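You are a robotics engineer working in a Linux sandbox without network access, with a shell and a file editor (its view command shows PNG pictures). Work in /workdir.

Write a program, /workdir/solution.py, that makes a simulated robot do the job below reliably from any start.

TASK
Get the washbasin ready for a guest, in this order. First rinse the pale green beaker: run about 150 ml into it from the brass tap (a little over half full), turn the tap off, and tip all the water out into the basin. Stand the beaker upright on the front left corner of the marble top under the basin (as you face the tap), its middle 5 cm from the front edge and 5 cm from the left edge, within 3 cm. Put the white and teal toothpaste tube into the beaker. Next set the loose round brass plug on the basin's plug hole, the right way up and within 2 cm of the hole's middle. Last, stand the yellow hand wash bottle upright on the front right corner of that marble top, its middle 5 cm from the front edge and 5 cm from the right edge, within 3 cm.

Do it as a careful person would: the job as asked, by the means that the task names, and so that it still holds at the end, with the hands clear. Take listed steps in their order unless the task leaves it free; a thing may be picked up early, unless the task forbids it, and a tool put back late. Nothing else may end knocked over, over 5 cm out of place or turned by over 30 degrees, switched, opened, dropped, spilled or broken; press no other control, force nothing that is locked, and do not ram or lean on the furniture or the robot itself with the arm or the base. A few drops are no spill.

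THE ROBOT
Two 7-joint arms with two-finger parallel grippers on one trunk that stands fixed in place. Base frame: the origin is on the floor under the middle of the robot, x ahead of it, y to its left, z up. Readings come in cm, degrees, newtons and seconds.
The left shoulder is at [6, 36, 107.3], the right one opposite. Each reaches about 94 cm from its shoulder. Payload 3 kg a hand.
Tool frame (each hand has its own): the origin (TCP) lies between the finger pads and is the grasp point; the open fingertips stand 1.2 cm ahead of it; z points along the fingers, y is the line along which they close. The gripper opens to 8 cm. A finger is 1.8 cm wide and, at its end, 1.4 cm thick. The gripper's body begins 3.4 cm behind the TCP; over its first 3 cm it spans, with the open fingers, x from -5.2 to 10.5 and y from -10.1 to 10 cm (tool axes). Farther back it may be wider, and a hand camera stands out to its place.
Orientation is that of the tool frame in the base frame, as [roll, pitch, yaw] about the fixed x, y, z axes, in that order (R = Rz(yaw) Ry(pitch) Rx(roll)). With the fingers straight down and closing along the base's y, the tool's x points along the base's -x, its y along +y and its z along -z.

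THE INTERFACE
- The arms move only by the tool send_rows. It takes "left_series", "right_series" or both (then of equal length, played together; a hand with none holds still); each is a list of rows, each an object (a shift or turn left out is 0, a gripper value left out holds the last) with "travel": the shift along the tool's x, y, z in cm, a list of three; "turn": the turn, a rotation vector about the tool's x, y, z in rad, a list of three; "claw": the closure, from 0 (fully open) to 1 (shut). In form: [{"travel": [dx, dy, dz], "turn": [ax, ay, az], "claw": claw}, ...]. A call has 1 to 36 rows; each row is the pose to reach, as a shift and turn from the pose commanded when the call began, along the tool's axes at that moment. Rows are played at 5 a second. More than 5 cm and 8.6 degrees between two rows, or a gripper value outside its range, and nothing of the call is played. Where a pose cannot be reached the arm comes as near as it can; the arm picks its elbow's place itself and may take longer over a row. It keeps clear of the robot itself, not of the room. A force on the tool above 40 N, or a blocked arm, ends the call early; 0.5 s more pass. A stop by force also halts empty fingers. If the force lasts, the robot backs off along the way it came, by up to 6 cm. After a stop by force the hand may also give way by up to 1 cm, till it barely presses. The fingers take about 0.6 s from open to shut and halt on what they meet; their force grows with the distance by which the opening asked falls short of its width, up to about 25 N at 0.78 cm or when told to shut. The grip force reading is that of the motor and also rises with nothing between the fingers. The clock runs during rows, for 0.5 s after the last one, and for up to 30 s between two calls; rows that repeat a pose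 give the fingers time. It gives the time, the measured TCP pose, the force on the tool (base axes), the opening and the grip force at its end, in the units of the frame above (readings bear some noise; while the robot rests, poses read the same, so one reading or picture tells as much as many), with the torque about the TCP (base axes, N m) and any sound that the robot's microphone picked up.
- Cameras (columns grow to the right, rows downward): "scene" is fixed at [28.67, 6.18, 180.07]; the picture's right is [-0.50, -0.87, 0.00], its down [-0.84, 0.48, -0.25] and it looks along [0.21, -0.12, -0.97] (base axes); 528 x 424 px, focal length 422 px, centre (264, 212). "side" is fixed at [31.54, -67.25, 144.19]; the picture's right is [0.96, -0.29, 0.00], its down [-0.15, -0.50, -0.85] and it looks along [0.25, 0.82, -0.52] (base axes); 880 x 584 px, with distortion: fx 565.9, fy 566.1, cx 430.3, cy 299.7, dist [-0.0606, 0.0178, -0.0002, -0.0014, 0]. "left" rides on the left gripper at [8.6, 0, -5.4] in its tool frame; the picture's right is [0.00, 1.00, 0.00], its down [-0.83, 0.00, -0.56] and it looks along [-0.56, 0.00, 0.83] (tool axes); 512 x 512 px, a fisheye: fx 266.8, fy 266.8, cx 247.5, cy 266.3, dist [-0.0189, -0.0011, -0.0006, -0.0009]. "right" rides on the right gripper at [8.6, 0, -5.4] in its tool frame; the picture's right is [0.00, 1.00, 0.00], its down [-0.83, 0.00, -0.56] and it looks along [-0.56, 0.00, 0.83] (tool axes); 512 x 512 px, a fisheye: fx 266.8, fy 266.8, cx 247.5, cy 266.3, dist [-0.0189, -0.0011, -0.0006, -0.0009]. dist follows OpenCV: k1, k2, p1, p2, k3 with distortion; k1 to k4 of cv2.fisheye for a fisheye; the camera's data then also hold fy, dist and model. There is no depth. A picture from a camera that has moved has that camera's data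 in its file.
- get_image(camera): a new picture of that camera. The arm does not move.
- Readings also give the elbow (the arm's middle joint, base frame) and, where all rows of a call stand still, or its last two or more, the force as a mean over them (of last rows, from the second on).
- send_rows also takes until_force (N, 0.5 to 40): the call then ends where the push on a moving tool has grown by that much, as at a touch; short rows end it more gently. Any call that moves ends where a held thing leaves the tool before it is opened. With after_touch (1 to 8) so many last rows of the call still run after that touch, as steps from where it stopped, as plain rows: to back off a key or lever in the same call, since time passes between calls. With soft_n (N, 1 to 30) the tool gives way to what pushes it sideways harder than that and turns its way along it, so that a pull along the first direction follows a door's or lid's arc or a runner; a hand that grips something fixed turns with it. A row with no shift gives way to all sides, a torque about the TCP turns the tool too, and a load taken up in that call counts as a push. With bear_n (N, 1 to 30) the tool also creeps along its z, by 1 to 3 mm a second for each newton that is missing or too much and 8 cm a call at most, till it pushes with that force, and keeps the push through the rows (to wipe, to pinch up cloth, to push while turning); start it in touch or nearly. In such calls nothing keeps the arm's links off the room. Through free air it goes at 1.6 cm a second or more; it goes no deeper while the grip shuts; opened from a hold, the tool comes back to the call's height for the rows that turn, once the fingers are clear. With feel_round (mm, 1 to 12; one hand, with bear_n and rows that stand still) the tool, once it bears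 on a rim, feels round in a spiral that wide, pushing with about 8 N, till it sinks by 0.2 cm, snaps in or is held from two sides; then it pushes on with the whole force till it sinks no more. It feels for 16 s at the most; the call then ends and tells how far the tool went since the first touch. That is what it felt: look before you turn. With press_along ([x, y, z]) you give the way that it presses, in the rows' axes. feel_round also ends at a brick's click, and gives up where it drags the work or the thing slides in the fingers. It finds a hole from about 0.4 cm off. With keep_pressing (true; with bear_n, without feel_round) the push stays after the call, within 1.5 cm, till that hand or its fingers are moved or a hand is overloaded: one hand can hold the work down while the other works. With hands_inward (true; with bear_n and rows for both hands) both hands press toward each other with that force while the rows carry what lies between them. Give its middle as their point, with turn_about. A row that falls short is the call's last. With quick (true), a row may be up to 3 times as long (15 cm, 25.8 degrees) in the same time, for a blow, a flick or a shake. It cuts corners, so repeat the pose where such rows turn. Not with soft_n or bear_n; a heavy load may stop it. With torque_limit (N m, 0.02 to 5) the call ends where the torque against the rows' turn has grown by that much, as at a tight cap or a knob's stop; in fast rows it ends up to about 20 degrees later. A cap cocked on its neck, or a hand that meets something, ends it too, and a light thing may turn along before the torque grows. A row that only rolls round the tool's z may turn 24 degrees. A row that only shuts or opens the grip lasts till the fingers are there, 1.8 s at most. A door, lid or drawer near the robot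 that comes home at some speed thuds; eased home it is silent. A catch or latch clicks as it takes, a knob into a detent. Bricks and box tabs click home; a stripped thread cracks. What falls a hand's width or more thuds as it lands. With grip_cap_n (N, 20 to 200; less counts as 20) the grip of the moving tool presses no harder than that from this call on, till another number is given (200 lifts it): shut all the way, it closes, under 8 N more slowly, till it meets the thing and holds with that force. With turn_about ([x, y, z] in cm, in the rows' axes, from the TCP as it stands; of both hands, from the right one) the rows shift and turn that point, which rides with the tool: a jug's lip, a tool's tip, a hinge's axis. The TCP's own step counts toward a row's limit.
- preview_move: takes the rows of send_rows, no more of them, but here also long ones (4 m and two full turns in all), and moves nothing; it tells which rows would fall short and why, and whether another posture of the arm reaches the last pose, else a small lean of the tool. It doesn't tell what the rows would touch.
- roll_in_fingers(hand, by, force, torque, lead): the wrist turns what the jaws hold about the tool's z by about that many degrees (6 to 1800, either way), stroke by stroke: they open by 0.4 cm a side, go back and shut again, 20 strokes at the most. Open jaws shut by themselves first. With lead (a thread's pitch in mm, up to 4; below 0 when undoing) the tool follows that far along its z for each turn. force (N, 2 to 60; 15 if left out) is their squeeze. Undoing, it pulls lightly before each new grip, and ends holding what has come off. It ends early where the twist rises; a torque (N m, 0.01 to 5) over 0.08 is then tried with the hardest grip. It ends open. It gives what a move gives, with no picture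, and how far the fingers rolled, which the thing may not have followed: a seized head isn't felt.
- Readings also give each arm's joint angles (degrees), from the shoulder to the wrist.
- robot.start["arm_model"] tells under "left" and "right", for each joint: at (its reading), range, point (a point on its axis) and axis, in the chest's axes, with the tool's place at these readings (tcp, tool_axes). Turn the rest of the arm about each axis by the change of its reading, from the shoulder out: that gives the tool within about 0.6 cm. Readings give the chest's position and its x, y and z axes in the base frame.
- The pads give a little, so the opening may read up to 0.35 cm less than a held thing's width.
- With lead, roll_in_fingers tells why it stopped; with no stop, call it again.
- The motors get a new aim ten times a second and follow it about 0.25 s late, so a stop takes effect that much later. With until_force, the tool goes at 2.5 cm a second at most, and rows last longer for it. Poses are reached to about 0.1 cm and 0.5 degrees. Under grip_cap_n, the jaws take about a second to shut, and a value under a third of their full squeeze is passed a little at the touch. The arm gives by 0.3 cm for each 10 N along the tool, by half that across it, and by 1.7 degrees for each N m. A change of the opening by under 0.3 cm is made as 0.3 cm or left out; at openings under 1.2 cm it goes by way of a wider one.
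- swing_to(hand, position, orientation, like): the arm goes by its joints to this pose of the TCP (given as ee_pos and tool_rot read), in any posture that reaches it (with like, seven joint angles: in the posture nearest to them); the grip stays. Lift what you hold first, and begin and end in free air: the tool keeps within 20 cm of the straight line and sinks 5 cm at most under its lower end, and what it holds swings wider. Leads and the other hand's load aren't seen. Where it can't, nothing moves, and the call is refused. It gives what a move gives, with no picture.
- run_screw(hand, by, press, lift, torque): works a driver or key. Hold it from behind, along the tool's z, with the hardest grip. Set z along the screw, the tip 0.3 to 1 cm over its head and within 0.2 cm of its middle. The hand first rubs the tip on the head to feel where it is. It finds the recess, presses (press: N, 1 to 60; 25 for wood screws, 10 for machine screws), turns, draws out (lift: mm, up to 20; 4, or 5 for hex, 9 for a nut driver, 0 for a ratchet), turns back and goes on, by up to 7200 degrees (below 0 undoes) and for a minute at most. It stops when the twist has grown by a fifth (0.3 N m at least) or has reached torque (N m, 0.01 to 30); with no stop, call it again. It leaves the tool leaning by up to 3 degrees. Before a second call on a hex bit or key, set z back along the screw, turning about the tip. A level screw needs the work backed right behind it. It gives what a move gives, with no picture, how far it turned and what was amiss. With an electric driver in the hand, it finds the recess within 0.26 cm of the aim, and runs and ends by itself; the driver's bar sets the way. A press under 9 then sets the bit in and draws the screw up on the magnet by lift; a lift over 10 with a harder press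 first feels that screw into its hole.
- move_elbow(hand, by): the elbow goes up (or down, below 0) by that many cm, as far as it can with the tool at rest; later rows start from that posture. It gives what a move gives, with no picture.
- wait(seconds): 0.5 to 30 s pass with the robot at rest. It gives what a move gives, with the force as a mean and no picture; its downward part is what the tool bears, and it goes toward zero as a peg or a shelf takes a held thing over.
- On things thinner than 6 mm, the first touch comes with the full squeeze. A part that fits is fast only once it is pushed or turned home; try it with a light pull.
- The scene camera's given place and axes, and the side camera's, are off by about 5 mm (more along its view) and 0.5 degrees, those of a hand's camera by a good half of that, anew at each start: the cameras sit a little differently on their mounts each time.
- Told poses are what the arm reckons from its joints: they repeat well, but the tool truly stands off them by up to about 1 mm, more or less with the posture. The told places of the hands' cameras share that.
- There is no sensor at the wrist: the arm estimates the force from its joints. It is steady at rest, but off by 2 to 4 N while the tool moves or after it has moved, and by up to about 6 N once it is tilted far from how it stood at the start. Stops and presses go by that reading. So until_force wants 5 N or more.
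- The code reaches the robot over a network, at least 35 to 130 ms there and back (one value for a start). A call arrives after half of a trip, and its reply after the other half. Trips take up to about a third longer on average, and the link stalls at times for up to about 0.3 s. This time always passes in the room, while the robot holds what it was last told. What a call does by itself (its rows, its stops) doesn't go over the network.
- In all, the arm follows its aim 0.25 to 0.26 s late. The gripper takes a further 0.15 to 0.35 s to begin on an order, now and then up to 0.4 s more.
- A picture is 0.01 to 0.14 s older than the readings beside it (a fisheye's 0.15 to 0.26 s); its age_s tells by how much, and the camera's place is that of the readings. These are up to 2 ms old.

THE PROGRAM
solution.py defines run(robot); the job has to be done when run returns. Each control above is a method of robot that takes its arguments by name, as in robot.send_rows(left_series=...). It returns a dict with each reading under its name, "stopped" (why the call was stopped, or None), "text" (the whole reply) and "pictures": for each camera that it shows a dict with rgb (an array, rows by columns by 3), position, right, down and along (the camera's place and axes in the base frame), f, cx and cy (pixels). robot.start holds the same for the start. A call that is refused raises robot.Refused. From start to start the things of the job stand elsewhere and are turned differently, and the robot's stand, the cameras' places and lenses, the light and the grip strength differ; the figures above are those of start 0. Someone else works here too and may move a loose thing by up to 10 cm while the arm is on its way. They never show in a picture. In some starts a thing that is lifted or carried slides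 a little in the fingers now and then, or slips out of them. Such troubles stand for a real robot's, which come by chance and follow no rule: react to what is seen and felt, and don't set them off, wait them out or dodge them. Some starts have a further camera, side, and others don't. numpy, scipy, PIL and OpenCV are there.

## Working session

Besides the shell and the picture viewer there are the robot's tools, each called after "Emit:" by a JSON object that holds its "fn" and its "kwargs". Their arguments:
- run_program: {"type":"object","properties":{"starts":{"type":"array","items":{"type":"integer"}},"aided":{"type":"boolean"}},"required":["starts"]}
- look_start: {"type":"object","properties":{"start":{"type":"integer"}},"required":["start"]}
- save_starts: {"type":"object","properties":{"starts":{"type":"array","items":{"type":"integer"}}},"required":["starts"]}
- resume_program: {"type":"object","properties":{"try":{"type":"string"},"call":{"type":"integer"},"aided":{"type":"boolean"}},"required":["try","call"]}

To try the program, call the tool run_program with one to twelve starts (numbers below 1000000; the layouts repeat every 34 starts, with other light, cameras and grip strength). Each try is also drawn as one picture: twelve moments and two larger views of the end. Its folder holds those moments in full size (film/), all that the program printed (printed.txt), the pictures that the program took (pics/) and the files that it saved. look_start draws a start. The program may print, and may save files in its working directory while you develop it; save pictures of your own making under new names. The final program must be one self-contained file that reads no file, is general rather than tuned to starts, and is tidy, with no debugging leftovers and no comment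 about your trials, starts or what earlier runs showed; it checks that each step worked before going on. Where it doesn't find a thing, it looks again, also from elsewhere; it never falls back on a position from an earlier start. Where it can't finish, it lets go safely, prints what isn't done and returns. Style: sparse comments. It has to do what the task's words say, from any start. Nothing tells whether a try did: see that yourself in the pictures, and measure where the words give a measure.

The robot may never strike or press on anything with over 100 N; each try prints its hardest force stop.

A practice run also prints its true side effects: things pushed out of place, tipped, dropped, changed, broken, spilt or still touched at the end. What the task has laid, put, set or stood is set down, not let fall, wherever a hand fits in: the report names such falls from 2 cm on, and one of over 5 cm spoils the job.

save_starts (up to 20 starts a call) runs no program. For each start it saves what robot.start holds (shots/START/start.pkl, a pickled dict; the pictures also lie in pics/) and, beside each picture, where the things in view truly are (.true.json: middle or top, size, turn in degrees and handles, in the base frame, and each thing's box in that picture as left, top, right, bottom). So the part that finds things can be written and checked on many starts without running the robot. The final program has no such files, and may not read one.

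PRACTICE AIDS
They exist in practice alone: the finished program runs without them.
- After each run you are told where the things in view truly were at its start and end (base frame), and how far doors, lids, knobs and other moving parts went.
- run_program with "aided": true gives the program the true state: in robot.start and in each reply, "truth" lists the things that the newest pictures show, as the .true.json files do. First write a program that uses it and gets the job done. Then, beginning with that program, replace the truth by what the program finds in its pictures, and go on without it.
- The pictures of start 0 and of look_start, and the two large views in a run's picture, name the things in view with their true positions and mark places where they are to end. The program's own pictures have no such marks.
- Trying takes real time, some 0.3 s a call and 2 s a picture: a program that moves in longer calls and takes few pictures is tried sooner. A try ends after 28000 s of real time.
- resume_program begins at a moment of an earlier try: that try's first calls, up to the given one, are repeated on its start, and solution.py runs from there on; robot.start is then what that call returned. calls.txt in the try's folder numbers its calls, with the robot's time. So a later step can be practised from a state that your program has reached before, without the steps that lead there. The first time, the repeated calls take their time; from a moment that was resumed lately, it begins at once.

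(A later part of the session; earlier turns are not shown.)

```bash
cd /workdir && cat src/b_arm.py
```

```text
JOINT_WEIGHTS = np.array([1.5, 1.5, 1.2, 1.2, 0.7, 0.7, 0.5])
LEAST_LEAN = np.radians(-52)  # of the upper arm; farther back, swing_to may pick other postures


class Trouble(Exception):
    """A step went wrong and has to be looked at and tried again."""


class Halted(Trouble):
    """A motion ended before its goal."""


class Refusal(Halted):
    """The robot refused a call."""


@dataclass
class Path:
    """Tool poses joined by straight lines, with what the hand holds (in its frame) or goes to take."""
    poses: list
    gap: float = 8.0
    load: Thing = None
    target: str = None
    cost: float = 0.0
    hold: Thing = None
    beside: list = None  # plans of the other arm, one of which has to stay possible at the path's end

    def samples(self, start):
        P, R = [start[0][None]], [start[1][None]]
        for (p0, R0), (p1, R1) in zip([start] + self.poses, self.poses):
            turn = rotvec(R0.T @ R1)
            n = int(max(np.linalg.norm(p1 - p0) / 1.5, np.degrees(np.linalg.norm(turn)) / 4)) + 1
            t = np.arange(1, n + 1)[:, None] / n
            P.append(p0 + t * (p1 - p0))
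            R.append(R0 @ Rotation.from_rotvec(t * turn).as_matrix())
        return np.concatenate(P), np.concatenate(R)


@dataclass
class Plan:
    first: np.ndarray
    last: np.ndarray
    paths: list
    cost: float


def shortfall(value, least, ample):
    """Cost of a margin: none when it is ample, infinite below the least."""
    lack = np.maximum(ample - value, 0) / (ample - least)
    return np.where(lack > 1, np.inf, lack ** 2 + lack ** 8)


class Arm:
    """One arm: its readings, its collision-checked plans and its motions, in the vanity frame."""

    def __init__(self, name, world):
        self.name, self.world = name, world
        start = world.robot.start
        self.kin = Kinematics(start['arm_model'][name], np.array(start['chest position']))
        self.other = None
        self.hold = self.rest = None
        self.shunned, self.trail = [], []

    def read(self, key):
        return self.world.readings[f'{self.name}_{key}']

    @property
    def q(self):
        return np.radians(self.read('joint angles'))

    @property
    def gap(self):
        return self.read('finger_gap')

    @property
    def base_pose(self):
        return np.array(self.read('ee_pos')), Rotation.from_euler('xyz', self.read('tool_rot'), degrees=True).as_matrix()

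    @property
    def pose(self):
        p, R = self.base_pose
        return self.world.from_base(p), self.world.axes.T @ R

    def hand(self, p, R, gap):
        s = hand_spheres(self.kin.side, gap)
        return p[..., None, :] + apply(R[..., None, :, :], s[:, :3]), s[:, 3]

    def stump(self, q):
        """Spheres around the arm's foot and shoulder, in the base frame."""
        spots = np.array([[0, 0, -22], [0, 0, -11], [0, -6.5, -1], [0, 6.5, -1]])
        return self.kin.shoulder + apply(rot(self.kin.axis[0], q[..., :1]), spots), np.array([9, 9, 8.5, 8.5])

    def body(self, q):
        """A few spheres around the whole arm."""
        (links, radii), (stump, stump_radii), (p, R) = self.kin.links(q), self.stump(q), self.kin.pose(q)
        spots = np.array([[0, 0, -3], [0, -7, -7], [0, 7, -7], [8, 0, -6], [0, 0, -13]])
        hand = p[..., None, :] + apply(R[..., None, :, :], spots)
        return np.concatenate([stump, links, hand], -2), np.r_[stump_radii, radii, 6, 5, 5, 3, 6]

    def limb(self, q):
        """Closer spheres around the arm from the elbow outward."""
        links, radii = self.kin.links(q)
        hand, hand_radii = self.hand(*self.kin.pose(q), 8)
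        return np.concatenate([links[..., 2:, :], hand[..., 8::2, :]], -2), np.r_[radii[2:], hand_radii[8::2]]

    def crowding(self, q, plans):
        """What the cheapest of some plans of the other arm costs while this one stands in postures q."""
        (C, r), (D, s) = self.body(q), self.other.limb(np.array([(plan.first, plan.last) for plan in plans]))
        gaps = cdist(C.reshape(-1, 3), D.reshape(-1, 3)).reshape(len(q), len(r), len(plans), 2, len(s)) - s
        gaps = (gaps.min((3, 4)) - r[:, None]).min(1)
        return (3 * shortfall(gaps, 1.3, 8) + [plan.cost - plans[0].cost for plan in plans]).min(1)

    def robot_margin(self, q):
        """Clearance of the forearm and hand from the rest of the robot."""
        (C, r), (own, own_radii), (other, other_radii) = self.limb(q), self.body(q), self.other.body(self.other.q)
        trunk = np.minimum(box_distance(C, (-22, -51, 0), (17.5, 51, 74)), segment_distance(C, (-16, 0, 74), (-16, 0, 160)) - 9)
        apart = (cdist(C.reshape(-1, 3), other) - other_radii).min(1).reshape(trunk.shape)
        folded = np.linalg.norm(C[..., 8:, None, :] - own[..., None, :6, :], axis=-1) - own_radii[:6] - r[8:, None]
        return np.minimum((np.minimum(trunk, apart) - r).min(-1), folded.min((-1, -2)))

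    def link_margin(self, q):
        links, radii = self.kin.links(q)
        return (self.world.distance(self.world.from_base(links), self.hold and self.hold.name) - radii).min(-1)

    def margin(self, q):
        p, R = self.kin.pose(q)
        hand, radii = self.hand(p, R, self.gap)
        in_room = np.minimum((self.world.distance(self.world.from_base(hand)) - radii).min(-1), self.link_margin(q))
        return np.minimum(in_room, self.robot_margin(q))

    def path_cost(self, path, P, R):
        hand, radii = self.hand(P, R, path.gap)
        touched = path.target, path.load and path.load.name
        above = top_distance(hand) - radii
        around = self.world.distance(hand, *touched, top=False) - radii
        cost = path.cost + 3 * shortfall(around.min(), 0.2, 2.5) + 2 * shortfall(above.min(), 0.2, 1.5)
        if path.load:
            skin = P[:, None] + apply(R[:, None], path.load.skin())
            free = self.world.distance(skin, *touched, top=False).min(1)
            cost += 2 * shortfall(free.min() - min(free[0], free[-1], 1.0), -0.35, 0)
        return float(cost)

    def course_cost(self, Q):
        Q = Q[:, ::-2]
        slack = np.degrees(self.kin.slack(Q)).min(1)
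        elbow = self.kin.links(Q)[0][..., 3:5, 2].mean(-1).min(1) - self.kin.shoulder[2]
        return (4 * shortfall(slack, 1, 22) + 4 * shortfall(np.degrees(Q[..., 3]).min(1), 29, 55)
                + 3 * shortfall(-np.degrees(Q[..., 3]).max(1), -168, -158)
                + 4 * shortfall(self.link_margin(Q).min(1), 0.3, 6) + 4 * shortfall(self.robot_margin(Q).min(1), 1, 8)
                + shortfall(elbow, -10, 22) + 0.1 * np.abs(np.diff(Q, axis=1)).max(2, initial=0).sum(1))

    def plan(self, stages, anywhere=False):
        best = self.plans(stages, anywhere)[0]
        best.paths = best.paths[-len(stages):]
        return best

    def plans(self, stages, anywhere=False):
        """Beam search through stages, each of which offers paths that go on from the one before.

        With anywhere, the first path may begin in any posture that reaches its first pose.
        """
        beam = [Plan(self.q, self.q, [Path([self.pose], hold=self.hold)], 0.0)]
        for stage in stages:
            offers = []
            for before in {id(plan.paths[-1]): plan.paths[-1] for plan in beam}.values():
                plans = [plan for plan in beam if plan.paths[-1] is before]
                for path in stage(before):
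                    P, R = path.samples(path.poses[0] if anywhere else before.poses[-1])
                    cost = self.path_cost(path, P, R)
                    if np.isfinite(cost):
                        offers.append((plans[0].cost + cost, cost, path, P, R, plans))
            grown = []
            for _, cost, path, P, R, plans in sorted(offers, key=lambda offer: offer[0]):
                P, R = self.world.to_base(P), self.world.axes @ R
                if anywhere:
                    plans = [Plan(q, q, [], np.abs(q - self.q) @ JOINT_WEIGHTS / 6 + 6 * max(0, LEAST_LEAN - q[1]))
                             for q in self.good_postures(P[0], R[0])]
                if plans:
                    Q, sound = self.kin.trace(np.array([plan.last for plan in plans]), P[None], R[None])
                    costs = np.where(sound, cost + self.course_cost(Q), np.inf) + [plan.cost for plan in plans]
                    if path.beside:
                        costs += self.crowding(Q[:, -1], path.beside)
                    grown += [Plan(plans[i].first, Q[i, -1], plans[i].paths + [path], costs[i])
                              for i in np.argsort(costs)[:6] if np.isfinite(costs[i])]
                if len({id(plan.paths[-1]) for plan in grown}) >= (40 if anywhere else 16):
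                    break
            beam, anywhere = sorted(grown, key=lambda plan: plan.cost)[:40], False
            if not beam:
                raise Trouble(f'the {self.name} arm finds no free way')
        return beam

    def good_postures(self, p, R):
        Q = self.kin.postures(p, R)
        if not len(Q):
            return []
        costs = self.course_cost(Q[:, None])
        kept = []
        for i in np.argsort(costs)[:np.isfinite(costs).sum()]:
            if len(kept) < 14 and all(np.abs(Q[i] - q).max() > 0.2 for q in kept + self.shunned):
                kept.append(Q[i])
        return kept

    def route(self, goal):
        """Postures from here to a goal with free straight joint lines between them (two random trees)."""
        ends, rng = np.array([self.q, goal]), np.random.default_rng(0)
        end_margins = self.margin(ends)
        low, high = self.kin.limits[:, 0] + 0.15, self.kin.limits[:, 1] - 0.15
        low[1], high[3] = LEAST_LEAN, np.radians(165)

        def span(a, b):
            return np.linalg.norm((a - b) * JOINT_WEIGHTS, axis=-1)

        def advance(a, b):
            line = np.linspace(a, b, int(span(a, b) / 0.04) + 2)
            away = np.abs(line[:, None] - ends).max(-1)
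            blocked = self.margin(line) < np.minimum((end_margins - 0.4 + 3 * away).min(1), ample)
            return line[max(0, np.argmax(blocked) - 3)] if blocked.any() else b

        def grow(tree, aim):
            chain = tree[np.argmin(span(np.array([chain[-1] for chain in tree]), aim))]
            tree.append(chain + [advance(chain[-1], aim)])
            return tree[-1]

        def shortened_backward(chain):
            nodes = [a + t * (b - a) for a, b in zip(chain, chain[1:]) for t in (0, 0.3, 0.6)]
            chain = chain[-1:]
            while nodes:
                k = next((k for k, q in enumerate(nodes[:-1]) if advance(q, chain[-1]) is chain[-1]), len(nodes) - 1)
                chain, nodes = chain + [nodes[k]], nodes[:k]
            return chain

        known = [goal] + self.trail[::-1]
        for ample, tries in ((4.0, 200), (2.5, 1500)):
            trees = [[ends[0]]], [[ends[1]]]
            for i in range(tries):
                aim = np.clip(ends[0] + rng.uniform() * (goal - ends[0]) + rng.normal(size=7) * rng.uniform(0.1, 1), low, high)
                one = grow(trees[i % 2], known[i // 2] if i < 2 * len(known) else aim)
                two = grow(trees[1 - i % 2], one[-1])
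                if two[-1] is one[-1]:
                    chain = two + one[-2::-1] if i % 2 else one + two[-2::-1]
                    for _ in range(4 if i else 2):
                        chain = shortened_backward(chain)
                    return chain
        self.shunned.append(goal)
        raise Trouble(f'the {self.name} arm finds no free route')

    def travel(self, goal):
        """Go to a posture through free air, routing anew wherever the robot picks another posture on the way."""
        for _ in range(4):
            nodes = self.trail = self.route(goal)
            if all(self.swing(a, b) for a, b in zip(nodes, nodes[1:])):
                return
            if np.abs(self.kin.pose(goal)[0] - self.kin.pose(self.q)[0]).max() < 0.5:
                return
        self.shunned.append(goal)
        raise Halted(f'the {self.name} arm does not reach its posture')

    def swing(self, a, b):
        """Follow a straight joint line in hops so short that the robot adds no detour of its own."""
        P = self.kin.pose(np.linspace(a, b, 20))[0]
        hops = int(max(np.abs(b - a).max() / 0.6, np.linalg.norm(np.diff(P, axis=0), axis=1).sum() / 20)) + 1
        return all(self.hop(q) for q in np.linspace(a, b, hops + 1)[1:])

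    def hop(self, q, splits=2):
        if np.abs(q - self.q).max() < 0.01:
            return True
        p, R = self.kin.pose(q)
        try:
            stopped = self.world.call('swing_to', hand=self.name, position=p.tolist(), like=np.degrees(q).tolist(),
                                      orientation=Rotation.from_matrix(R).as_euler('xyz', degrees=True).tolist())['stopped']
        except Refusal:
            if splits:
                return self.hop((q + self.q) / 2, splits - 1) and self.hop(q, splits - 1)
            stopped = self.move(self.world.from_base(p), self.world.axes.T @ R)
        if stopped:
            raise Halted(f'the {self.name} arm stopped: {stopped}')
        astray = self.q - q
        astray[[0, 2]] = astray[0] + astray[2] * np.cos(q[1]), astray[2] * np.sin(q[1])
        return np.abs(astray).max() < 0.2

    def withdraw(self):
        """Draw the hand out of a tight place along the straight line that stays clearest."""
        p, R = self.pose
        outward = unit(p * [1, 1, 0])
        ways = unit([up * Z - back * R[:, 2] + out * outward
                     for up in (0, 1) for back in (0, 1) for out in (-0.5, 0, 0.5) if up or back])
        P = self.world.to_base(p + np.arange(1, 11)[:, None] * ways[:, None])
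        Q, sound = self.kin.trace(np.tile(self.q, (len(ways), 1)), P, np.tile(self.world.axes @ R, (1, 10, 1, 1)))
        clear = np.minimum(self.margin(Q), 5).sum(1) - 100 * (~sound | (self.kin.slack(Q).min(1) < 0))
        self.move(p + 10 * ways[np.argmax(clear)], R, speed=2.5, until_force=12)

    def rows(self, rows, **options):
        return self.world.call('send_rows', **{f'{self.name}_series': rows}, **options)

    def move(self, p, R, speed=12.0, spin=25.0, start=None, **options):
        """Move the tool straight to a pose, easing in and out; returns why it stopped early, if it did."""
        p0, R0 = start or self.pose
        shift, turn = R0.T @ (p - p0), rotvec(R0.T @ R)
        count = int(5 * max(np.linalg.norm(shift) / speed, np.degrees(np.linalg.norm(turn)) / spin)) + 1
        if count > 33:
            halfway = p0 + R0 @ shift / 2, R0 @ Rotation.from_rotvec(turn / 2).as_matrix()
            return self.move(*halfway, speed, spin, start, **options) or self.move(p, R, speed, spin, **options)
        pace = np.convolve(np.ones(count), np.ones(1 if 'until_force' in options else 3))
        steps = np.cumsum(pace) / pace.sum()
        stopped = self.rows([{'travel': (t * shift).tolist(), 'turn': (t * turn).tolist()} for t in steps], **options)['stopped']
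        if not stopped and np.linalg.norm(self.pose[0] - p) > 1.2:
            return 'fell short'
        return stopped

    def follow(self, poses, **options):
        for p, R in poses:
            if np.linalg.norm(p - self.pose[0]) < 0.15 and np.abs(R - self.pose[1]).max() < 0.01:
                continue
            stopped = self.move(p, R, **options)
            if stopped:
                raise Halted(f'the {self.name} arm stopped: {stopped}')

    def open(self, gap):
        if abs(self.gap - gap) > 0.3:
            self.rows([{'claw': 1 - gap / 8}] * 2)

    def shut(self, width, force=200):
        """Close the fingers on a thing of a known width, meeting it slowly."""
        gaps = np.arange(self.gap - 0.45, width - 0.4, -0.45)
        self.rows([{'claw': 1 - gap / 8} for gap in gaps] + [{'claw': 1}] * 3, grip_cap_n=force)
```

```bash
cd /workdir && cat src/c_eyes.py
```

```text
def circle(radius, height, count=48):
    t = np.linspace(0, 2 * np.pi, count + 1)
    P = np.stack([radius * np.cos(t), radius * np.sin(t), height + 0 * t], -1)
    return np.stack([P[:-1], P[1:]], 1)


def pieces(a, b, pitch=1.5):
    P = np.linspace(a, b, int(np.linalg.norm(np.subtract(b, a)) / pitch) + 2)
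    return np.stack([P[:-1], P[1:]], 1)


class Body:
    """A surface through rings of height, half width, half thickness and the paint up to the next ring."""

    def __init__(self, rings, around=24):
        bands = [pieces(a[:3], b[:3])[:, 0] for a, b in zip(rings, rings[1:])]
        z, a, b = np.vstack(bands + [rings[-1][:3]]).T[:, :, None]
        t = np.linspace(0, 2 * np.pi, around, endpoint=False)
        V = np.stack([a * np.cos(t), b * np.sin(t), z + 0 * t], -1)
        W = np.roll(V, -1, 1)
        self.middles = (V[1:] + V[:-1] + W[1:] + W[:-1]).reshape(-1, 3) / 4
        self.normals = np.cross(W[1:] - V[:-1], V[1:] - W[:-1]).reshape(-1, 3) / 2
        self.paints = np.repeat([ring[3] for ring in rings[:-1]], [len(band) * around for band in bands])
        face = np.arange(len(self.paints)).reshape(-1, around)
        self.edges = np.concatenate([np.stack([V, W], 2)[1:-1], np.stack([V[:-1], V[1:]], 2)]).reshape(-1, 2, 3)
        self.sides = np.concatenate([np.stack([face[:-1], face[1:]], 2), np.stack([face, np.roll(face, 1, 1)], 2)]).reshape(-1, 2)
        a, b = self.sides.T
        self.convex = ((self.middles[b] - self.middles[a]) * self.normals[a]).sum(1) < 1e-9
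        self.drawn = (self.paints[a] == '') != (self.paints[b] == '')

    def facing(self, eyes):
        """The faces' areas as seen from some places; below zero where they are turned away."""
        return (eyes @ self.normals.T - (self.middles * self.normals).sum(1)) / cdist(eyes, self.middles)

    def outline(self, facing):
        a, b = (facing > 0)[:, self.sides.T].transpose(1, 0, 2)
        return np.nonzero((a != b) & self.convex | a & b & self.drawn)


# Each paint's weight, the share of its area that shows it, and its ranges of redness, greenness and brightness.
PAINTS = {
    'gold': (1.0, 0.8, (0.07, 9), (0.2, 9), (-9, 9)),
    'yellow': (0.7, 0.9, (0.02, 0.14), (0.08, 0.32), (-0.6, 9)),
    'green': (0.8, 0.7, (-0.17, 0.03), (0.05, 0.3), (-9, 9)),
    'teal': (0.8, 0.3, (-9, -0.12), (0.08, 9), (-9, 9)),
    'seam': (0.6, 0.7, (-9, -0.12), (0.08, 9), (-9, 9)),
    'white': (0.2, 0.9, (-0.1, 0.07), (-0.07, 0.08), (-0.25, 9)),
    'black': (0.5, 1.0, (-9, 9), (-0.2, 0.12), (-9, -0.55)),
}
BODIES = {
    'beaker': Body([(0, 0, 0, 'green'), (0, 2.9, 2.9, 'green'), (0.3, 3.2, 3.2, 'green'), (8.73, 3.58, 3.58, ''),
                    (8.73, 3.3, 3.3, 'green'), (8.73, 0, 0, '')]),
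    'tube': Body([(0, 0, 0, ''), (0, 1.55, 1.55, ''), (1.8, 1.5, 1.5, ''), (2.1, 1.78, 1.78, 'teal'), (3.3, 1.85, 1.85, 'teal'),
                  (4.5, 1.95, 1.8, 'white'), (6, 2.05, 1.7, 'white'), (9, 2.35, 1.25, 'white'), (14, 2.7, 0.25, 'white'),
                  (15.9, 2.8, 0.06, 'seam'), (16.5, 2.8, 0.05, ''), (16.5, 0, 0, '')]),
    'plug': Body([(0, 0, 0, ''), (0, 2.05, 2.05, ''), (0.7, 2.2, 2.2, ''), (0.78, 2.63, 2.63, 'gold'), (1.08, 2.6, 2.6, 'gold'),
                  (1.3, 0.5, 0.5, 'gold'), (2.4, 0.5, 0.5, 'gold'), (2.45, 0.82, 0.82, 'gold'), (2.95, 0.78, 0.78, 'gold'),
                  (2.95, 0, 0, '')]),
    'bottle': Body([(0, 0, 0, 'yellow'), (0, 2.0, 2.0, 'yellow'), (0.35, 2.34, 2.34, 'yellow'), (12, 2.33, 2.33, 'yellow'),
                    (13.2, 1.9, 1.9, 'yellow'), (14.3, 1.0, 1.0, 'yellow'), (15.7, 1.0, 1.0, 'black'), (15.7, 1.22, 1.22, 'black'),
                    (17, 1.2, 1.2, 'black'), (17, 0, 0, '')]),
    'lever': Body([(-7.9, 0, 0, 'gold'), (-7.9, 0.57, 0.57, 'gold'), (-2, 0.57, 0.57, '')]),
}
BASIN = Body([(80.8, 16.9, 16.9, ''), (84, 17.35, 17.35, ''), (90.75, 17.72, 17.72, ''), (91.1, 17.56, 17.56, ''),
              (91.26, 17.2, 17.2, ''), (91.26, 0, 0, '')], 72)
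DRAIN = circle(3.06, HOLE_Z + 0.1, 20)
# The outline of an open finger's dark pad as the hand's camera sees it, in the tool frame.
PAD = np.array([(0.9, 4.86, 1.0), (0.9, 3.8, 0.98), (0.5, 3.77, 0.82), (-0.3, 3.8, 0.79), (-0.5, 3.88, 0.35),
                (-0.5, 3.81, -0.65), (-0.5, 4.6, -0.68), (0.9, 4.84, -0.47)])


def furniture_edges(eye):
    """Pieces of the washbasin's outlines that show from a place."""
    basin = BASIN.edges[BASIN.outline(BASIN.facing(eye[None]))[1]]
    edges = [basin[basin[:, :, 2].min(1) > 82], DRAIN]
    for a, b, outside in (((FRONT_X, RIGHT_Y), (FRONT_X, LEFT_Y), eye[0] < FRONT_X),
                          ((FRONT_X, RIGHT_Y), (WALL_X - 3, RIGHT_Y), eye[1] < RIGHT_Y),
                          ((FRONT_X, LEFT_Y), (WALL_X - 3, LEFT_Y), eye[1] > LEFT_Y)):
        edges.append(pieces((*a, TOP_Z - 1.1 * outside), (*b, TOP_Z - 1.1 * outside)))
    for a, b in zip(SPOUT, SPOUT[1:]):
        side = unit(np.cross(b - a, eye - a)) * 1.07
        edges += [pieces(a + s, b + s) for s in (side, -side)]
    return np.concatenate(edges)


def behind_wall(P, eye, inner, outer, gloom):
    """Whether an upright vessel with its mouth at the origin hides points from an eye; it is dark from some depth on."""
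    sight = eye - P
    below = np.clip(-P[..., 2] / np.maximum(sight[..., 2], 1e-6), 0, 1)
    level, start = sight[..., :2], P[..., :2]
    nearest = np.clip(-(start * level).sum(-1) / ((level ** 2).sum(-1) + 1e-9), 0, below)
    here, least, last = (np.linalg.norm(start + t[..., None] * level, axis=-1) for t in (0 * below, nearest, below))
    return (below > 0) & np.where(here < inner, (last > inner) | (P[..., 2] < -gloom), least < np.minimum(here, outer) - 0.15)


def normals(ends):
    """Middles, unit normals and lengths of pieces of line in a picture."""
    along = ends[..., 1, :] - ends[..., 0, :]
    length = np.sqrt(np.einsum('...i,...i', along, along)) + 1e-9
    return ends.mean(-2), along[..., ::-1] * [1, -1] / length[..., None], length


def sample(image, uv):
    points = np.clip(uv, -9, 4000).reshape(-1, 2).astype(np.float32)
    padded = np.resize(points, (len(points) // 1024 + 1, 1024, 2))
    values = cv2.remap(image, padded, None, cv2.INTER_LINEAR)
    return values.reshape(-1, *image.shape[2:])[:len(points)].reshape(*uv.shape[:-1], *image.shape[2:])


def softened(errors):
    return np.sign(errors) * np.sqrt(np.log1p(errors ** 2))


@dataclass
class Match:
    """A fitted pose, the evidence for it and how much of the thing shows, both summed over the pictures."""
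    thing: Thing
    evidence: float
    seen: float

    def beats(self, least, share):
        return self.evidence > max(least, share * self.seen)


class View:
    """A picture with its camera's geometry and the colours and edges read off it."""

    def __init__(self, eyes, camera, picture):
        self.eyes, self.camera, self.lens = eyes, camera, picture
        self.axes = np.array([picture['right'], picture['down'], picture['along']], float)
        self.place = np.array(picture['position'], float)
        self.rgb = cv2.GaussianBlur(np.asarray(picture['rgb'], np.float32), (0, 0), 0.7)
        r, g, b = np.log(self.rgb + 12).transpose(2, 0, 1)
        self.light, self.chroma = (r + g + b) / 3, cv2.GaussianBlur(np.dstack([r - g, g - b]), (0, 0), 0.7)
        self.tool = next((arm.base_pose for arm in eyes.arms if arm.name == camera), None)
        self.robot = [arm.body(arm.q) if arm.name != camera else [part[:8] for part in arm.hand(*arm.kin.pose(arm.q), arm.gap)]
                      for arm in eyes.arms]
        self.usual_light = np.median(self.light[40:-100, 100:-100])
        self.structures = {}

    def pixels(self, C):
        """Pixels of points in the camera's axes."""
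        lens, (x, y, z) = self.lens, np.moveaxis(C, -1, 0)
        k = lens.get('dist')
        if lens.get('model') == 'fisheye':
            r = np.sqrt(x * x + y * y) + 1e-9
            t = np.minimum(np.arctan2(r, z), 1.5)
            t2 = t * t
            gain = t * (1 + t2 * (k[0] + t2 * (k[1] + t2 * (k[2] + t2 * k[3])))) / r
            a, b = x * gain, y * gain
        else:
            a, b = x / np.maximum(z, 1e-3), y / np.maximum(z, 1e-3)
            if k is not None:
                r2 = np.minimum(a * a + b * b, 1.5)
                gain = 1 + r2 * (k[0] + r2 * (k[1] + r2 * k[4]))
                a, b = a * gain + 2 * k[2] * a * b + k[3] * (r2 + 2 * a * a), b * gain + 2 * k[3] * a * b + k[2] * (r2 + 2 * b * b)
        return np.stack([lens['cx'] + lens['f'] * a, lens['cy'] + lens.get('fy', lens['f']) * b], -1)

    def project_base(self, P, mount=None):
        mount = self.eyes.mounts[self.camera] if mount is None else mount
        return self.pixels((P - self.place - mount[:3] @ self.axes) @ (self.axes.T @ Rotation.from_rotvec(mount[3:]).as_matrix()))

    def project(self, P):
        return self.project_base(self.eyes.world.to_base(P))

    @property
    def eye(self):
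        return self.eyes.world.from_base(self.place + self.eyes.mounts[self.camera][:3] @ self.axes)

    def sight(self, things=()):
        """A test for which points show past the robot, the basin and some things."""
        eye, depth = self.eye, np.full(self.light.shape, 999, np.float32)
        if self.tool:
            rows, columns = np.indices(depth.shape)
            a, b = (columns - self.lens['cx']) / self.lens['f'], (rows - self.lens['cy']) / self.lens['f']
            depth[(np.hypot(a, b) > 1.0) | (b > 0.66 - 0.23 * a ** 2)] = 0
        vessels, covers = [(RIM_Z * Z, 16.5, 17.5, 20)], []
        for thing in things:
            if thing.name == 'beaker' and thing.lean < 10:
                vessels.append((thing.at(thing.height), 3.3, 3.7, 3.7))
            else:
                covers.append((np.linalg.norm(thing.at(thing.height / 2) - eye), self.project(thing.skin())))
        for centres, radii in self.robot:
            for centre, radius in zip(centres, radii):
                ray = centre - self.place
                if ray @ self.axes[2] > radius:
                    across = unit(np.cross(ray, self.axes[1]))
                    rim = centre + radius * circle(1.05, 0, 12)[:, 0] @ [across, unit(np.cross(ray, across)), Z]
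                    covers.append((np.linalg.norm(ray) - radius, self.project_base(rim)))
        for distance, outline in covers:
            hull = cv2.convexHull(np.clip(outline, -9999, 9999).astype(np.int32))
            depth[(cv2.fillConvexPoly(np.zeros(depth.shape, np.uint8), hull, 1) > 0) & (depth > distance)] = distance
        depth = cv2.erode(depth, np.ones((3, 3)), borderValue=0)

        def shows(P, uv):
            walled = np.any([behind_wall(P - mouth, eye - mouth, *size) for mouth, *size in vessels], axis=0)
            return (sample(depth, uv) > np.linalg.norm(P - eye, axis=-1)) & ~walled
        return shows

    def contrast(self, uv, normal, blur=1):
        """From 0 to 1: how clearly an edge runs across a direction at some pixels."""
        if blur not in self.structures:
            tones = np.dstack([self.light, self.chroma * np.float32([1.5, 1.2])])
            tones = cv2.GaussianBlur(tones, (0, 0), blur) if blur > 1 else tones
            gx, gy = (cv2.Sobel(tones, cv2.CV_32F, *order, scale=np.hypot(blur, 1) / 8) for order in ((1, 0), (0, 1)))
            xx, xy, yy = (gx * gx).sum(2), (gx * gy).sum(2), (gy * gy).sum(2)
            peak = cv2.dilate(np.sqrt(xx + yy), np.ones((2 * blur + 3,) * 2)) + 0.025
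            self.structures[blur] = np.dstack([xx, xy, yy]) / peak[..., None] ** 2
        xx, xy, yy = np.moveaxis(sample(self.structures[blur], uv), -1, 0)
        a, b = normal[..., 0], normal[..., 1]
        across = np.maximum(xx * a * a + 2 * xy * a * b + yy * b * b, 0)
        return np.maximum(np.sqrt(across) - np.sqrt(np.maximum(xx + yy - across, 0)), 0)

    def paint(self, name, uv):
        """From 0 to 1: how much some pixels look like a paint."""
        red, yellow = np.moveaxis(sample(self.chroma, uv) - self.eyes.casts[self.camera], -1, 0)
        tones = red, yellow - red, sample(self.light, uv) - self.usual_light
        return np.min([np.clip(0.5 + np.minimum(tone - low, high - tone) / blur, 0, 1)
                       for tone, (low, high), blur in zip(tones, PAINTS[name][2:], (0.05, 0.07, 0.4))], axis=0)

    def likeness(self, body, p, R, shows, step):
        """For poses of a body that are a step apart: the evidence for each, and the share of it that shows."""
        facing = body.facing(apply(R.transpose(0, 2, 1), self.eye - p))
        blur = 2 ** int(np.clip(np.log2(step * self.lens['f'] / np.linalg.norm(self.eye - p.mean(0))), 0, 3))
        pose, edge = body.outline(facing)
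        ends = p[pose, None] + body.edges[edge] @ R[pose].transpose(0, 2, 1)
        uv, normal, length = normals(self.project(ends))
        parts = [(1.0, 1.0, pose, length / np.bincount(pose, length)[pose], shows(ends.mean(1), uv), self.contrast(uv, normal, blur))]
        for paint in set(body.paints) & set(PAINTS):
            pose, face = np.nonzero((facing > 0) & (body.paints == paint))
            P = p[pose] + apply(R[pose], body.middles[face])
            uv = self.project(P)
            size, least = facing[pose, face], np.linalg.norm(body.normals[body.paints == paint], axis=1).sum() / 5
            share = size / np.maximum(np.bincount(pose, size), least)[pose]
            parts.append((*PAINTS[paint][:2], pose, share, shows(P, uv), self.paint(paint, uv)))
        totals = 0
        for weight, cover, pose, share, shown, match in parts:
            seen, agreed = (np.bincount(pose, share * shown * value, len(p)) for value in (1, match / cover))
            totals += weight * np.array([np.minimum(agreed, seen) - 0.25 * seen, seen])
        return totals / sum(part[0] for part in parts)


class Eyes:
    def __init__(self, world, left, right):
        self.world, self.arms = world, (left, right)
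        self.mounts = {camera: np.zeros(6) for camera in world.robot.start['pictures']}
        self.casts = {camera: np.zeros(2) for camera in self.mounts}
        self.first = []

    def snap(self, camera):
        time.sleep(0.3)
        return View(self, camera, self.world.call('get_image', camera=camera)['pictures'][camera])

    def overview(self):
        return [self.snap(camera) for camera in self.mounts if camera not in ('left', 'right')]

    def locate(self):
        """Find the basin by its rim and brass drain, then the way the washbasin faces by its outlines."""
        world = self.world
        views = self.first = [View(self, camera, picture) for camera, picture in world.robot.start['pictures'].items()]
        places = np.mgrid[35:95:0.75, -40:50:0.75, 0:1].reshape(3, -1).T
        scene = next(view for view in views if view.camera == 'scene')
        uv, normal, _ = normals(scene.project_base(places[:, None, None] + circle(RIM_R - 0.2, RIM_Z, 32)))
        gold = scene.paint('gold', scene.project_base(places[:, None] + circle(2.2, HOLE_Z, 8)[:, 0]))
        world.origin = places[np.argmax(scene.contrast(uv, normal, 2).mean(1) + 0.3 * gold.mean(1))]
        sights, scores = [view.sight() for view in views], {}
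        for yaw in range(-90, 91, 2):
            world.axes, scores[yaw] = rotd(Z, yaw), 0
            for view, shows in zip(views, sights):
                edges = furniture_edges(view.eye)
                uv, normal, _ = normals(view.project(edges))
                spout = view.paint('gold', view.project(np.linspace(SPOUT[0], SPOUT[1], 20)))
                scores[yaw] += (view.contrast(uv, normal, 4) - 0.2) @ shows(edges.mean(1), uv) + spout.sum()
        world.axes = rotd(Z, max(scores, key=scores.get))
        return self.align(views, [10, 6, 3])

    def pads(self, views):
        """For each hand's camera, the middles of the open fingers' pads and the pixels where they show."""
        found = []
        for arm in self.arms:
            own = [view for view in views if view.camera == arm.name]
            light = np.log(np.mean([view.rgb.mean(2) for view in own], axis=0) + 12)
            for side in (-1, 1):
                P = own[0].tool[0] + PAD * [1, side, 1] @ own[0].tool[1].T
                outline = own[0].project_base(P, np.zeros(6))
                left, top = outline.min(0).astype(int) - 4
                inside = cv2.fillPoly(np.zeros((70, 60), np.float32), [np.round((outline - [left, top]) * 8).astype(np.int32)], 1, cv2.LINE_8, 3)
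                template = cv2.Laplacian(cv2.GaussianBlur(inside, (0, 0), 1.5), cv2.CV_32F)
                match = cv2.matchTemplate(light[top - 24:top + 94, left - 24:left + 84], template, cv2.TM_CCORR)
                shift = np.array(cv2.minMaxLoc(match)[3]) - 24
                found.append((own[0], P, outline.mean(0) + shift))
        return found

    def align(self, views, reaches):
        """Fit the vanity's place and the cameras' small mounting errors to the edges in some pictures."""
        world, cameras = self.world, list(self.mounts)
        spread = np.concatenate([np.array([0.2, 0.2, 0.4, 0.004, 0.004, 0.004]) * (1 if camera in ('left', 'right') else 1.8)
                                 for camera in cameras])
        pads, sights = self.pads(views), [view.sight() for view in views]
        for reach in reaches:
            matches, steps = [], np.arange(-reach, reach + 0.1, 0.25)
            for view, shows in zip(views, sights):
                edges = furniture_edges(view.eye)
                P, (uv, normal, _) = edges.mean(1), normals(view.project(edges))
                contrast = view.contrast(uv[:, None] + steps[:, None] * normal[:, None], normal[:, None])
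                best = np.argmax(contrast * np.exp(-0.5 * (steps / reach) ** 2), axis=1)
                weight = np.minimum(contrast[np.arange(len(best)), best] / 0.6, 1) * (np.abs(steps[best]) < reach)
                matches.append([view] + [a[shows(P, uv)] for a in (P, uv + steps[best, None] * normal, normal, weight)])

            def misfit(x):
                mounts, turn = dict(zip(cameras, (x[3:] * spread).reshape(-1, 6))), rotd(Z, x[2])
                errors = [weight * ((view.project_base(P @ turn.T + [x[0], x[1], 0], mounts[view.camera]) - uv) * normal).sum(1)
                          for view, P, uv, normal, weight in matches]
                shifts = [view.project_base(P, mounts[view.camera]).mean(0) - uv for view, P, uv in pads]
                return np.r_[0.5 * softened(np.concatenate(errors) / max(0.6, reach / 4)),
                             3 * softened(np.concatenate(shifts) / max(2, reach)), x[3:]]

            start = np.r_[world.origin[:2], bearing(world.axes[:, 0]), np.concatenate(list(self.mounts.values())) / spread]
            x = least_squares(misfit, start, max_nfev=8).x
            world.origin, world.axes = np.r_[x[:2], 0], rotd(Z, x[2])
            self.mounts.update(zip(cameras, (x[3:] * spread).reshape(-1, 6)))
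        return np.mean(np.concatenate([weight * (np.abs(((view.project(P) - uv) * normal).sum(1)) < 1)
                                       for view, P, uv, normal, weight in matches]))

    def calibrate(self, views):
        """Measure the vanity and the cameras from closer by; the basin and the marble tell each camera's colour cast."""
        views = self.first + views
        quality = self.align(views, [8, 5, 3, 2])
        white = np.concatenate([circle(r, z)[:, 0] for r, z in ((8, 79.3), (12, 80.2), (16, 85), (17.5, 87), (20.5, TOP_Z))])
        for camera in self.casts:
            tints = [np.zeros((1, 2))]
            for view in views:
                if view.camera == camera:
                    uv = view.project(white)
                    tints.append(sample(view.chroma, uv)[view.sight()(white, uv) & (sample(view.rgb, uv).max(1) < 235)])
            self.casts[camera] = np.median(np.concatenate(tints), axis=0)
        return quality

    def fit(self, views, guess, freedom, starts=None, pivot=0.0, stiffness=0.0):
        """The likeliest pose of a thing among shifts and turns of a guess; the turns go about a height on its axis."""
        others = [thing for name, thing in self.world.things.items() if name != guess.name and name not in self.held()]
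        sights, rng = [view.sight(others) for view in views], np.random.default_rng(0)
        x = np.linspace(0, 1, 300)[:, None] * rng.normal(size=(300, len(freedom))) @ freedom if starts is None else starts
        for step in (0.8, 0.6, 0.45, 0.3, 0.2, 0.14, 0.1, 0.07, 0.05, 0.03):
            R = Rotation.from_rotvec(x[:, 3:]).as_matrix() @ guess.R
            p = guess.at(pivot) + x[:, :3] - pivot * R[:, :, 2]
            evidence, seen = sum(view.likeness(BODIES[guess.name], p, R, shows, step) for view, shows in zip(views, sights))
            best = np.argsort(stiffness * ((x @ np.linalg.pinv(freedom)) ** 2).sum(1) - evidence)[:12]
            x = np.vstack([x[best], np.repeat(x[best], 10, 0) + step * rng.normal(size=(120, len(freedom))) @ freedom])
        return Match(Thing(guess.name, p[best[0]], R[best[0]]), evidence[best[0]], seen[best[0]])

    def held(self):
        return [arm.hold.name for arm in self.arms if arm.hold]

    def on_top(self, views, name):
        """The likeliest upright pose of a thing anywhere on the marble top."""
        guess = Thing(name, TOP_Z * Z)
        x = np.mgrid[FRONT_X:WALL_X:0.9, RIGHT_Y:LEFT_Y:0.9, 0:1, 0:1, 0:1, 0:1].reshape(6, -1).T
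        x = x[np.hypot(x[:, 0], x[:, 1]) > (17 if name == 'plug' else 16.5 + guess.radius / 2)]
        x[:, 5] = np.random.default_rng(0).uniform(-1.6, 1.6, len(x))
        return self.fit(views, guess, np.eye(6)[[0, 1, 5]], x)

    def in_beaker(self, views):
        """The likeliest pose of the tube standing or leaning in the beaker."""
        x = np.random.default_rng(0).uniform(-1, 1, (1500, 6)) * [1.2, 1.2, 0, 0.2, 0.2, 1.6]
        guess = Thing('tube', self.world.things['beaker'].at(BEAKER_FLOOR))
        return self.fit(views, guess, np.diag([1, 1, 0, 0.15, 0.15, 1])[[0, 1, 3, 4, 5]], x, 6, 0.003)

    def hole_is_covered(self, views):
        """The open drain is much darker inside than its brass ring; only the hands' cameras show that well."""
        parts, shades = [np.concatenate([circle(r, HOLE_Z, 16)[:, 0] for r in radii]) for radii in ((1.2, 1.6, 2), (2.75,))], []
        for view in views:
            shows = view.sight()
            if view.tool and all(shows(P, view.project(P)).mean() > 0.8 for P in parts):
                shades.append(np.subtract(*(np.median(sample(view.light, view.project(P))) for P in parts)))
        return bool(shades) and np.median(shades) > -0.25

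    def in_bowl(self, views):
        """The likeliest pose of the plug, the right way up, on the floor of the bowl."""
        covered = self.hole_is_covered(views)
        x = np.mgrid[-12:12:0.8, -12:12:0.8, 0:1, 0:1, 0:1, 0:1].reshape(6, -1).T
        reach = np.hypot(x[:, 0], x[:, 1])
        x[:, 2] = np.interp(reach, *BASIN_PROFILE[:6:-1].T) - HOLE_Z
        match = self.fit(views, Thing('plug', HOLE_Z * Z), np.diag([1, 1, 0.05, 0.03, 0.03, 0])[:5], x[reach < 2 if covered else reach > 6])
        if not covered and np.hypot(*match.thing.p[:2]) < 4:
            match.evidence = 0
        return match

    def anywhere(self, views, name):
        matches = [self.on_top(views, name)]
        if name == 'tube' and 'beaker' in self.world.things:
            matches.append(self.in_beaker(views))
        if name == 'plug':
            matches.append(self.in_bowl(views))
        return max(matches, key=lambda match: match.evidence)

    def search(self, views):
        """Add to the known things those that some pictures show clearly."""
        for name in ('beaker', 'bottle', 'plug', 'tube'):
            if name not in self.world.things:
                match = self.anywhere(views, name)
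                if match.beats(0.3, 0.2):
                    self.world.things[name] = match.thing

    def confirm(self, arm, name, within):
        """Look at a thing from where a hand is; it counts as lost unless it shows near its known place."""
        views, known = [self.snap(arm.name)], self.world.forget(name)
        if known.p[2] < TOP_Z + 0.3:
            match = self.fit(views, known, np.diag([1, 1, 0, 0, 0, 0.25])[[0, 1, 5]], stiffness=0.06)
        else:
            match = self.in_beaker(views) if name == 'tube' else self.in_bowl(views)
        elsewhere = self.on_top(views, name)
        if elsewhere.evidence > match.evidence + 0.1:
            match = elsewhere
        if not match.beats(0.06, 0.13) or offset(match.thing, known) > within:
            raise Trouble(f'the {name} is not where it was')
        self.world.things[name] = match.thing
        return match.thing

    def in_hand(self, arm):
        """Notice a held thing's sliding and turning between the pads."""
        (p, R), none, views = arm.pose, np.zeros(3), [self.snap(arm.name)]
        freedom = np.array([[*0.5 * R[:, 0], *none], [*0.2 * R[:, 1], *none], [*R[:, 2], *none],
                            [*none, *0.03 * R[:, 0]], [*none, *0.1 * R[:, 1]], [*none, *0.03 * R[:, 2]]])
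        thing, pivot = arm.hold.carried_to(p, R), -arm.hold.p @ arm.hold.R[:, 2]
        still, slid = (self.fit(views, thing, scale * freedom, pivot=pivot, stiffness=0.015) for scale in (0.15, 1))
        if slid.evidence > still.evidence + 0.05:
            arm.hold = slid.thing.seen_from(p, R)

    def lever(self, arm):
        """How far the lever hangs from where it was expected."""
        match = self.fit([self.snap(arm.name)], Thing('lever', LEVER_PIVOT), np.eye(6)[:3] * 0.4, stiffness=0.03)
        if not match.beats(0.2, 0.2):
            raise Trouble('the lever does not show')
        return match.thing.p - LEVER_PIVOT
```

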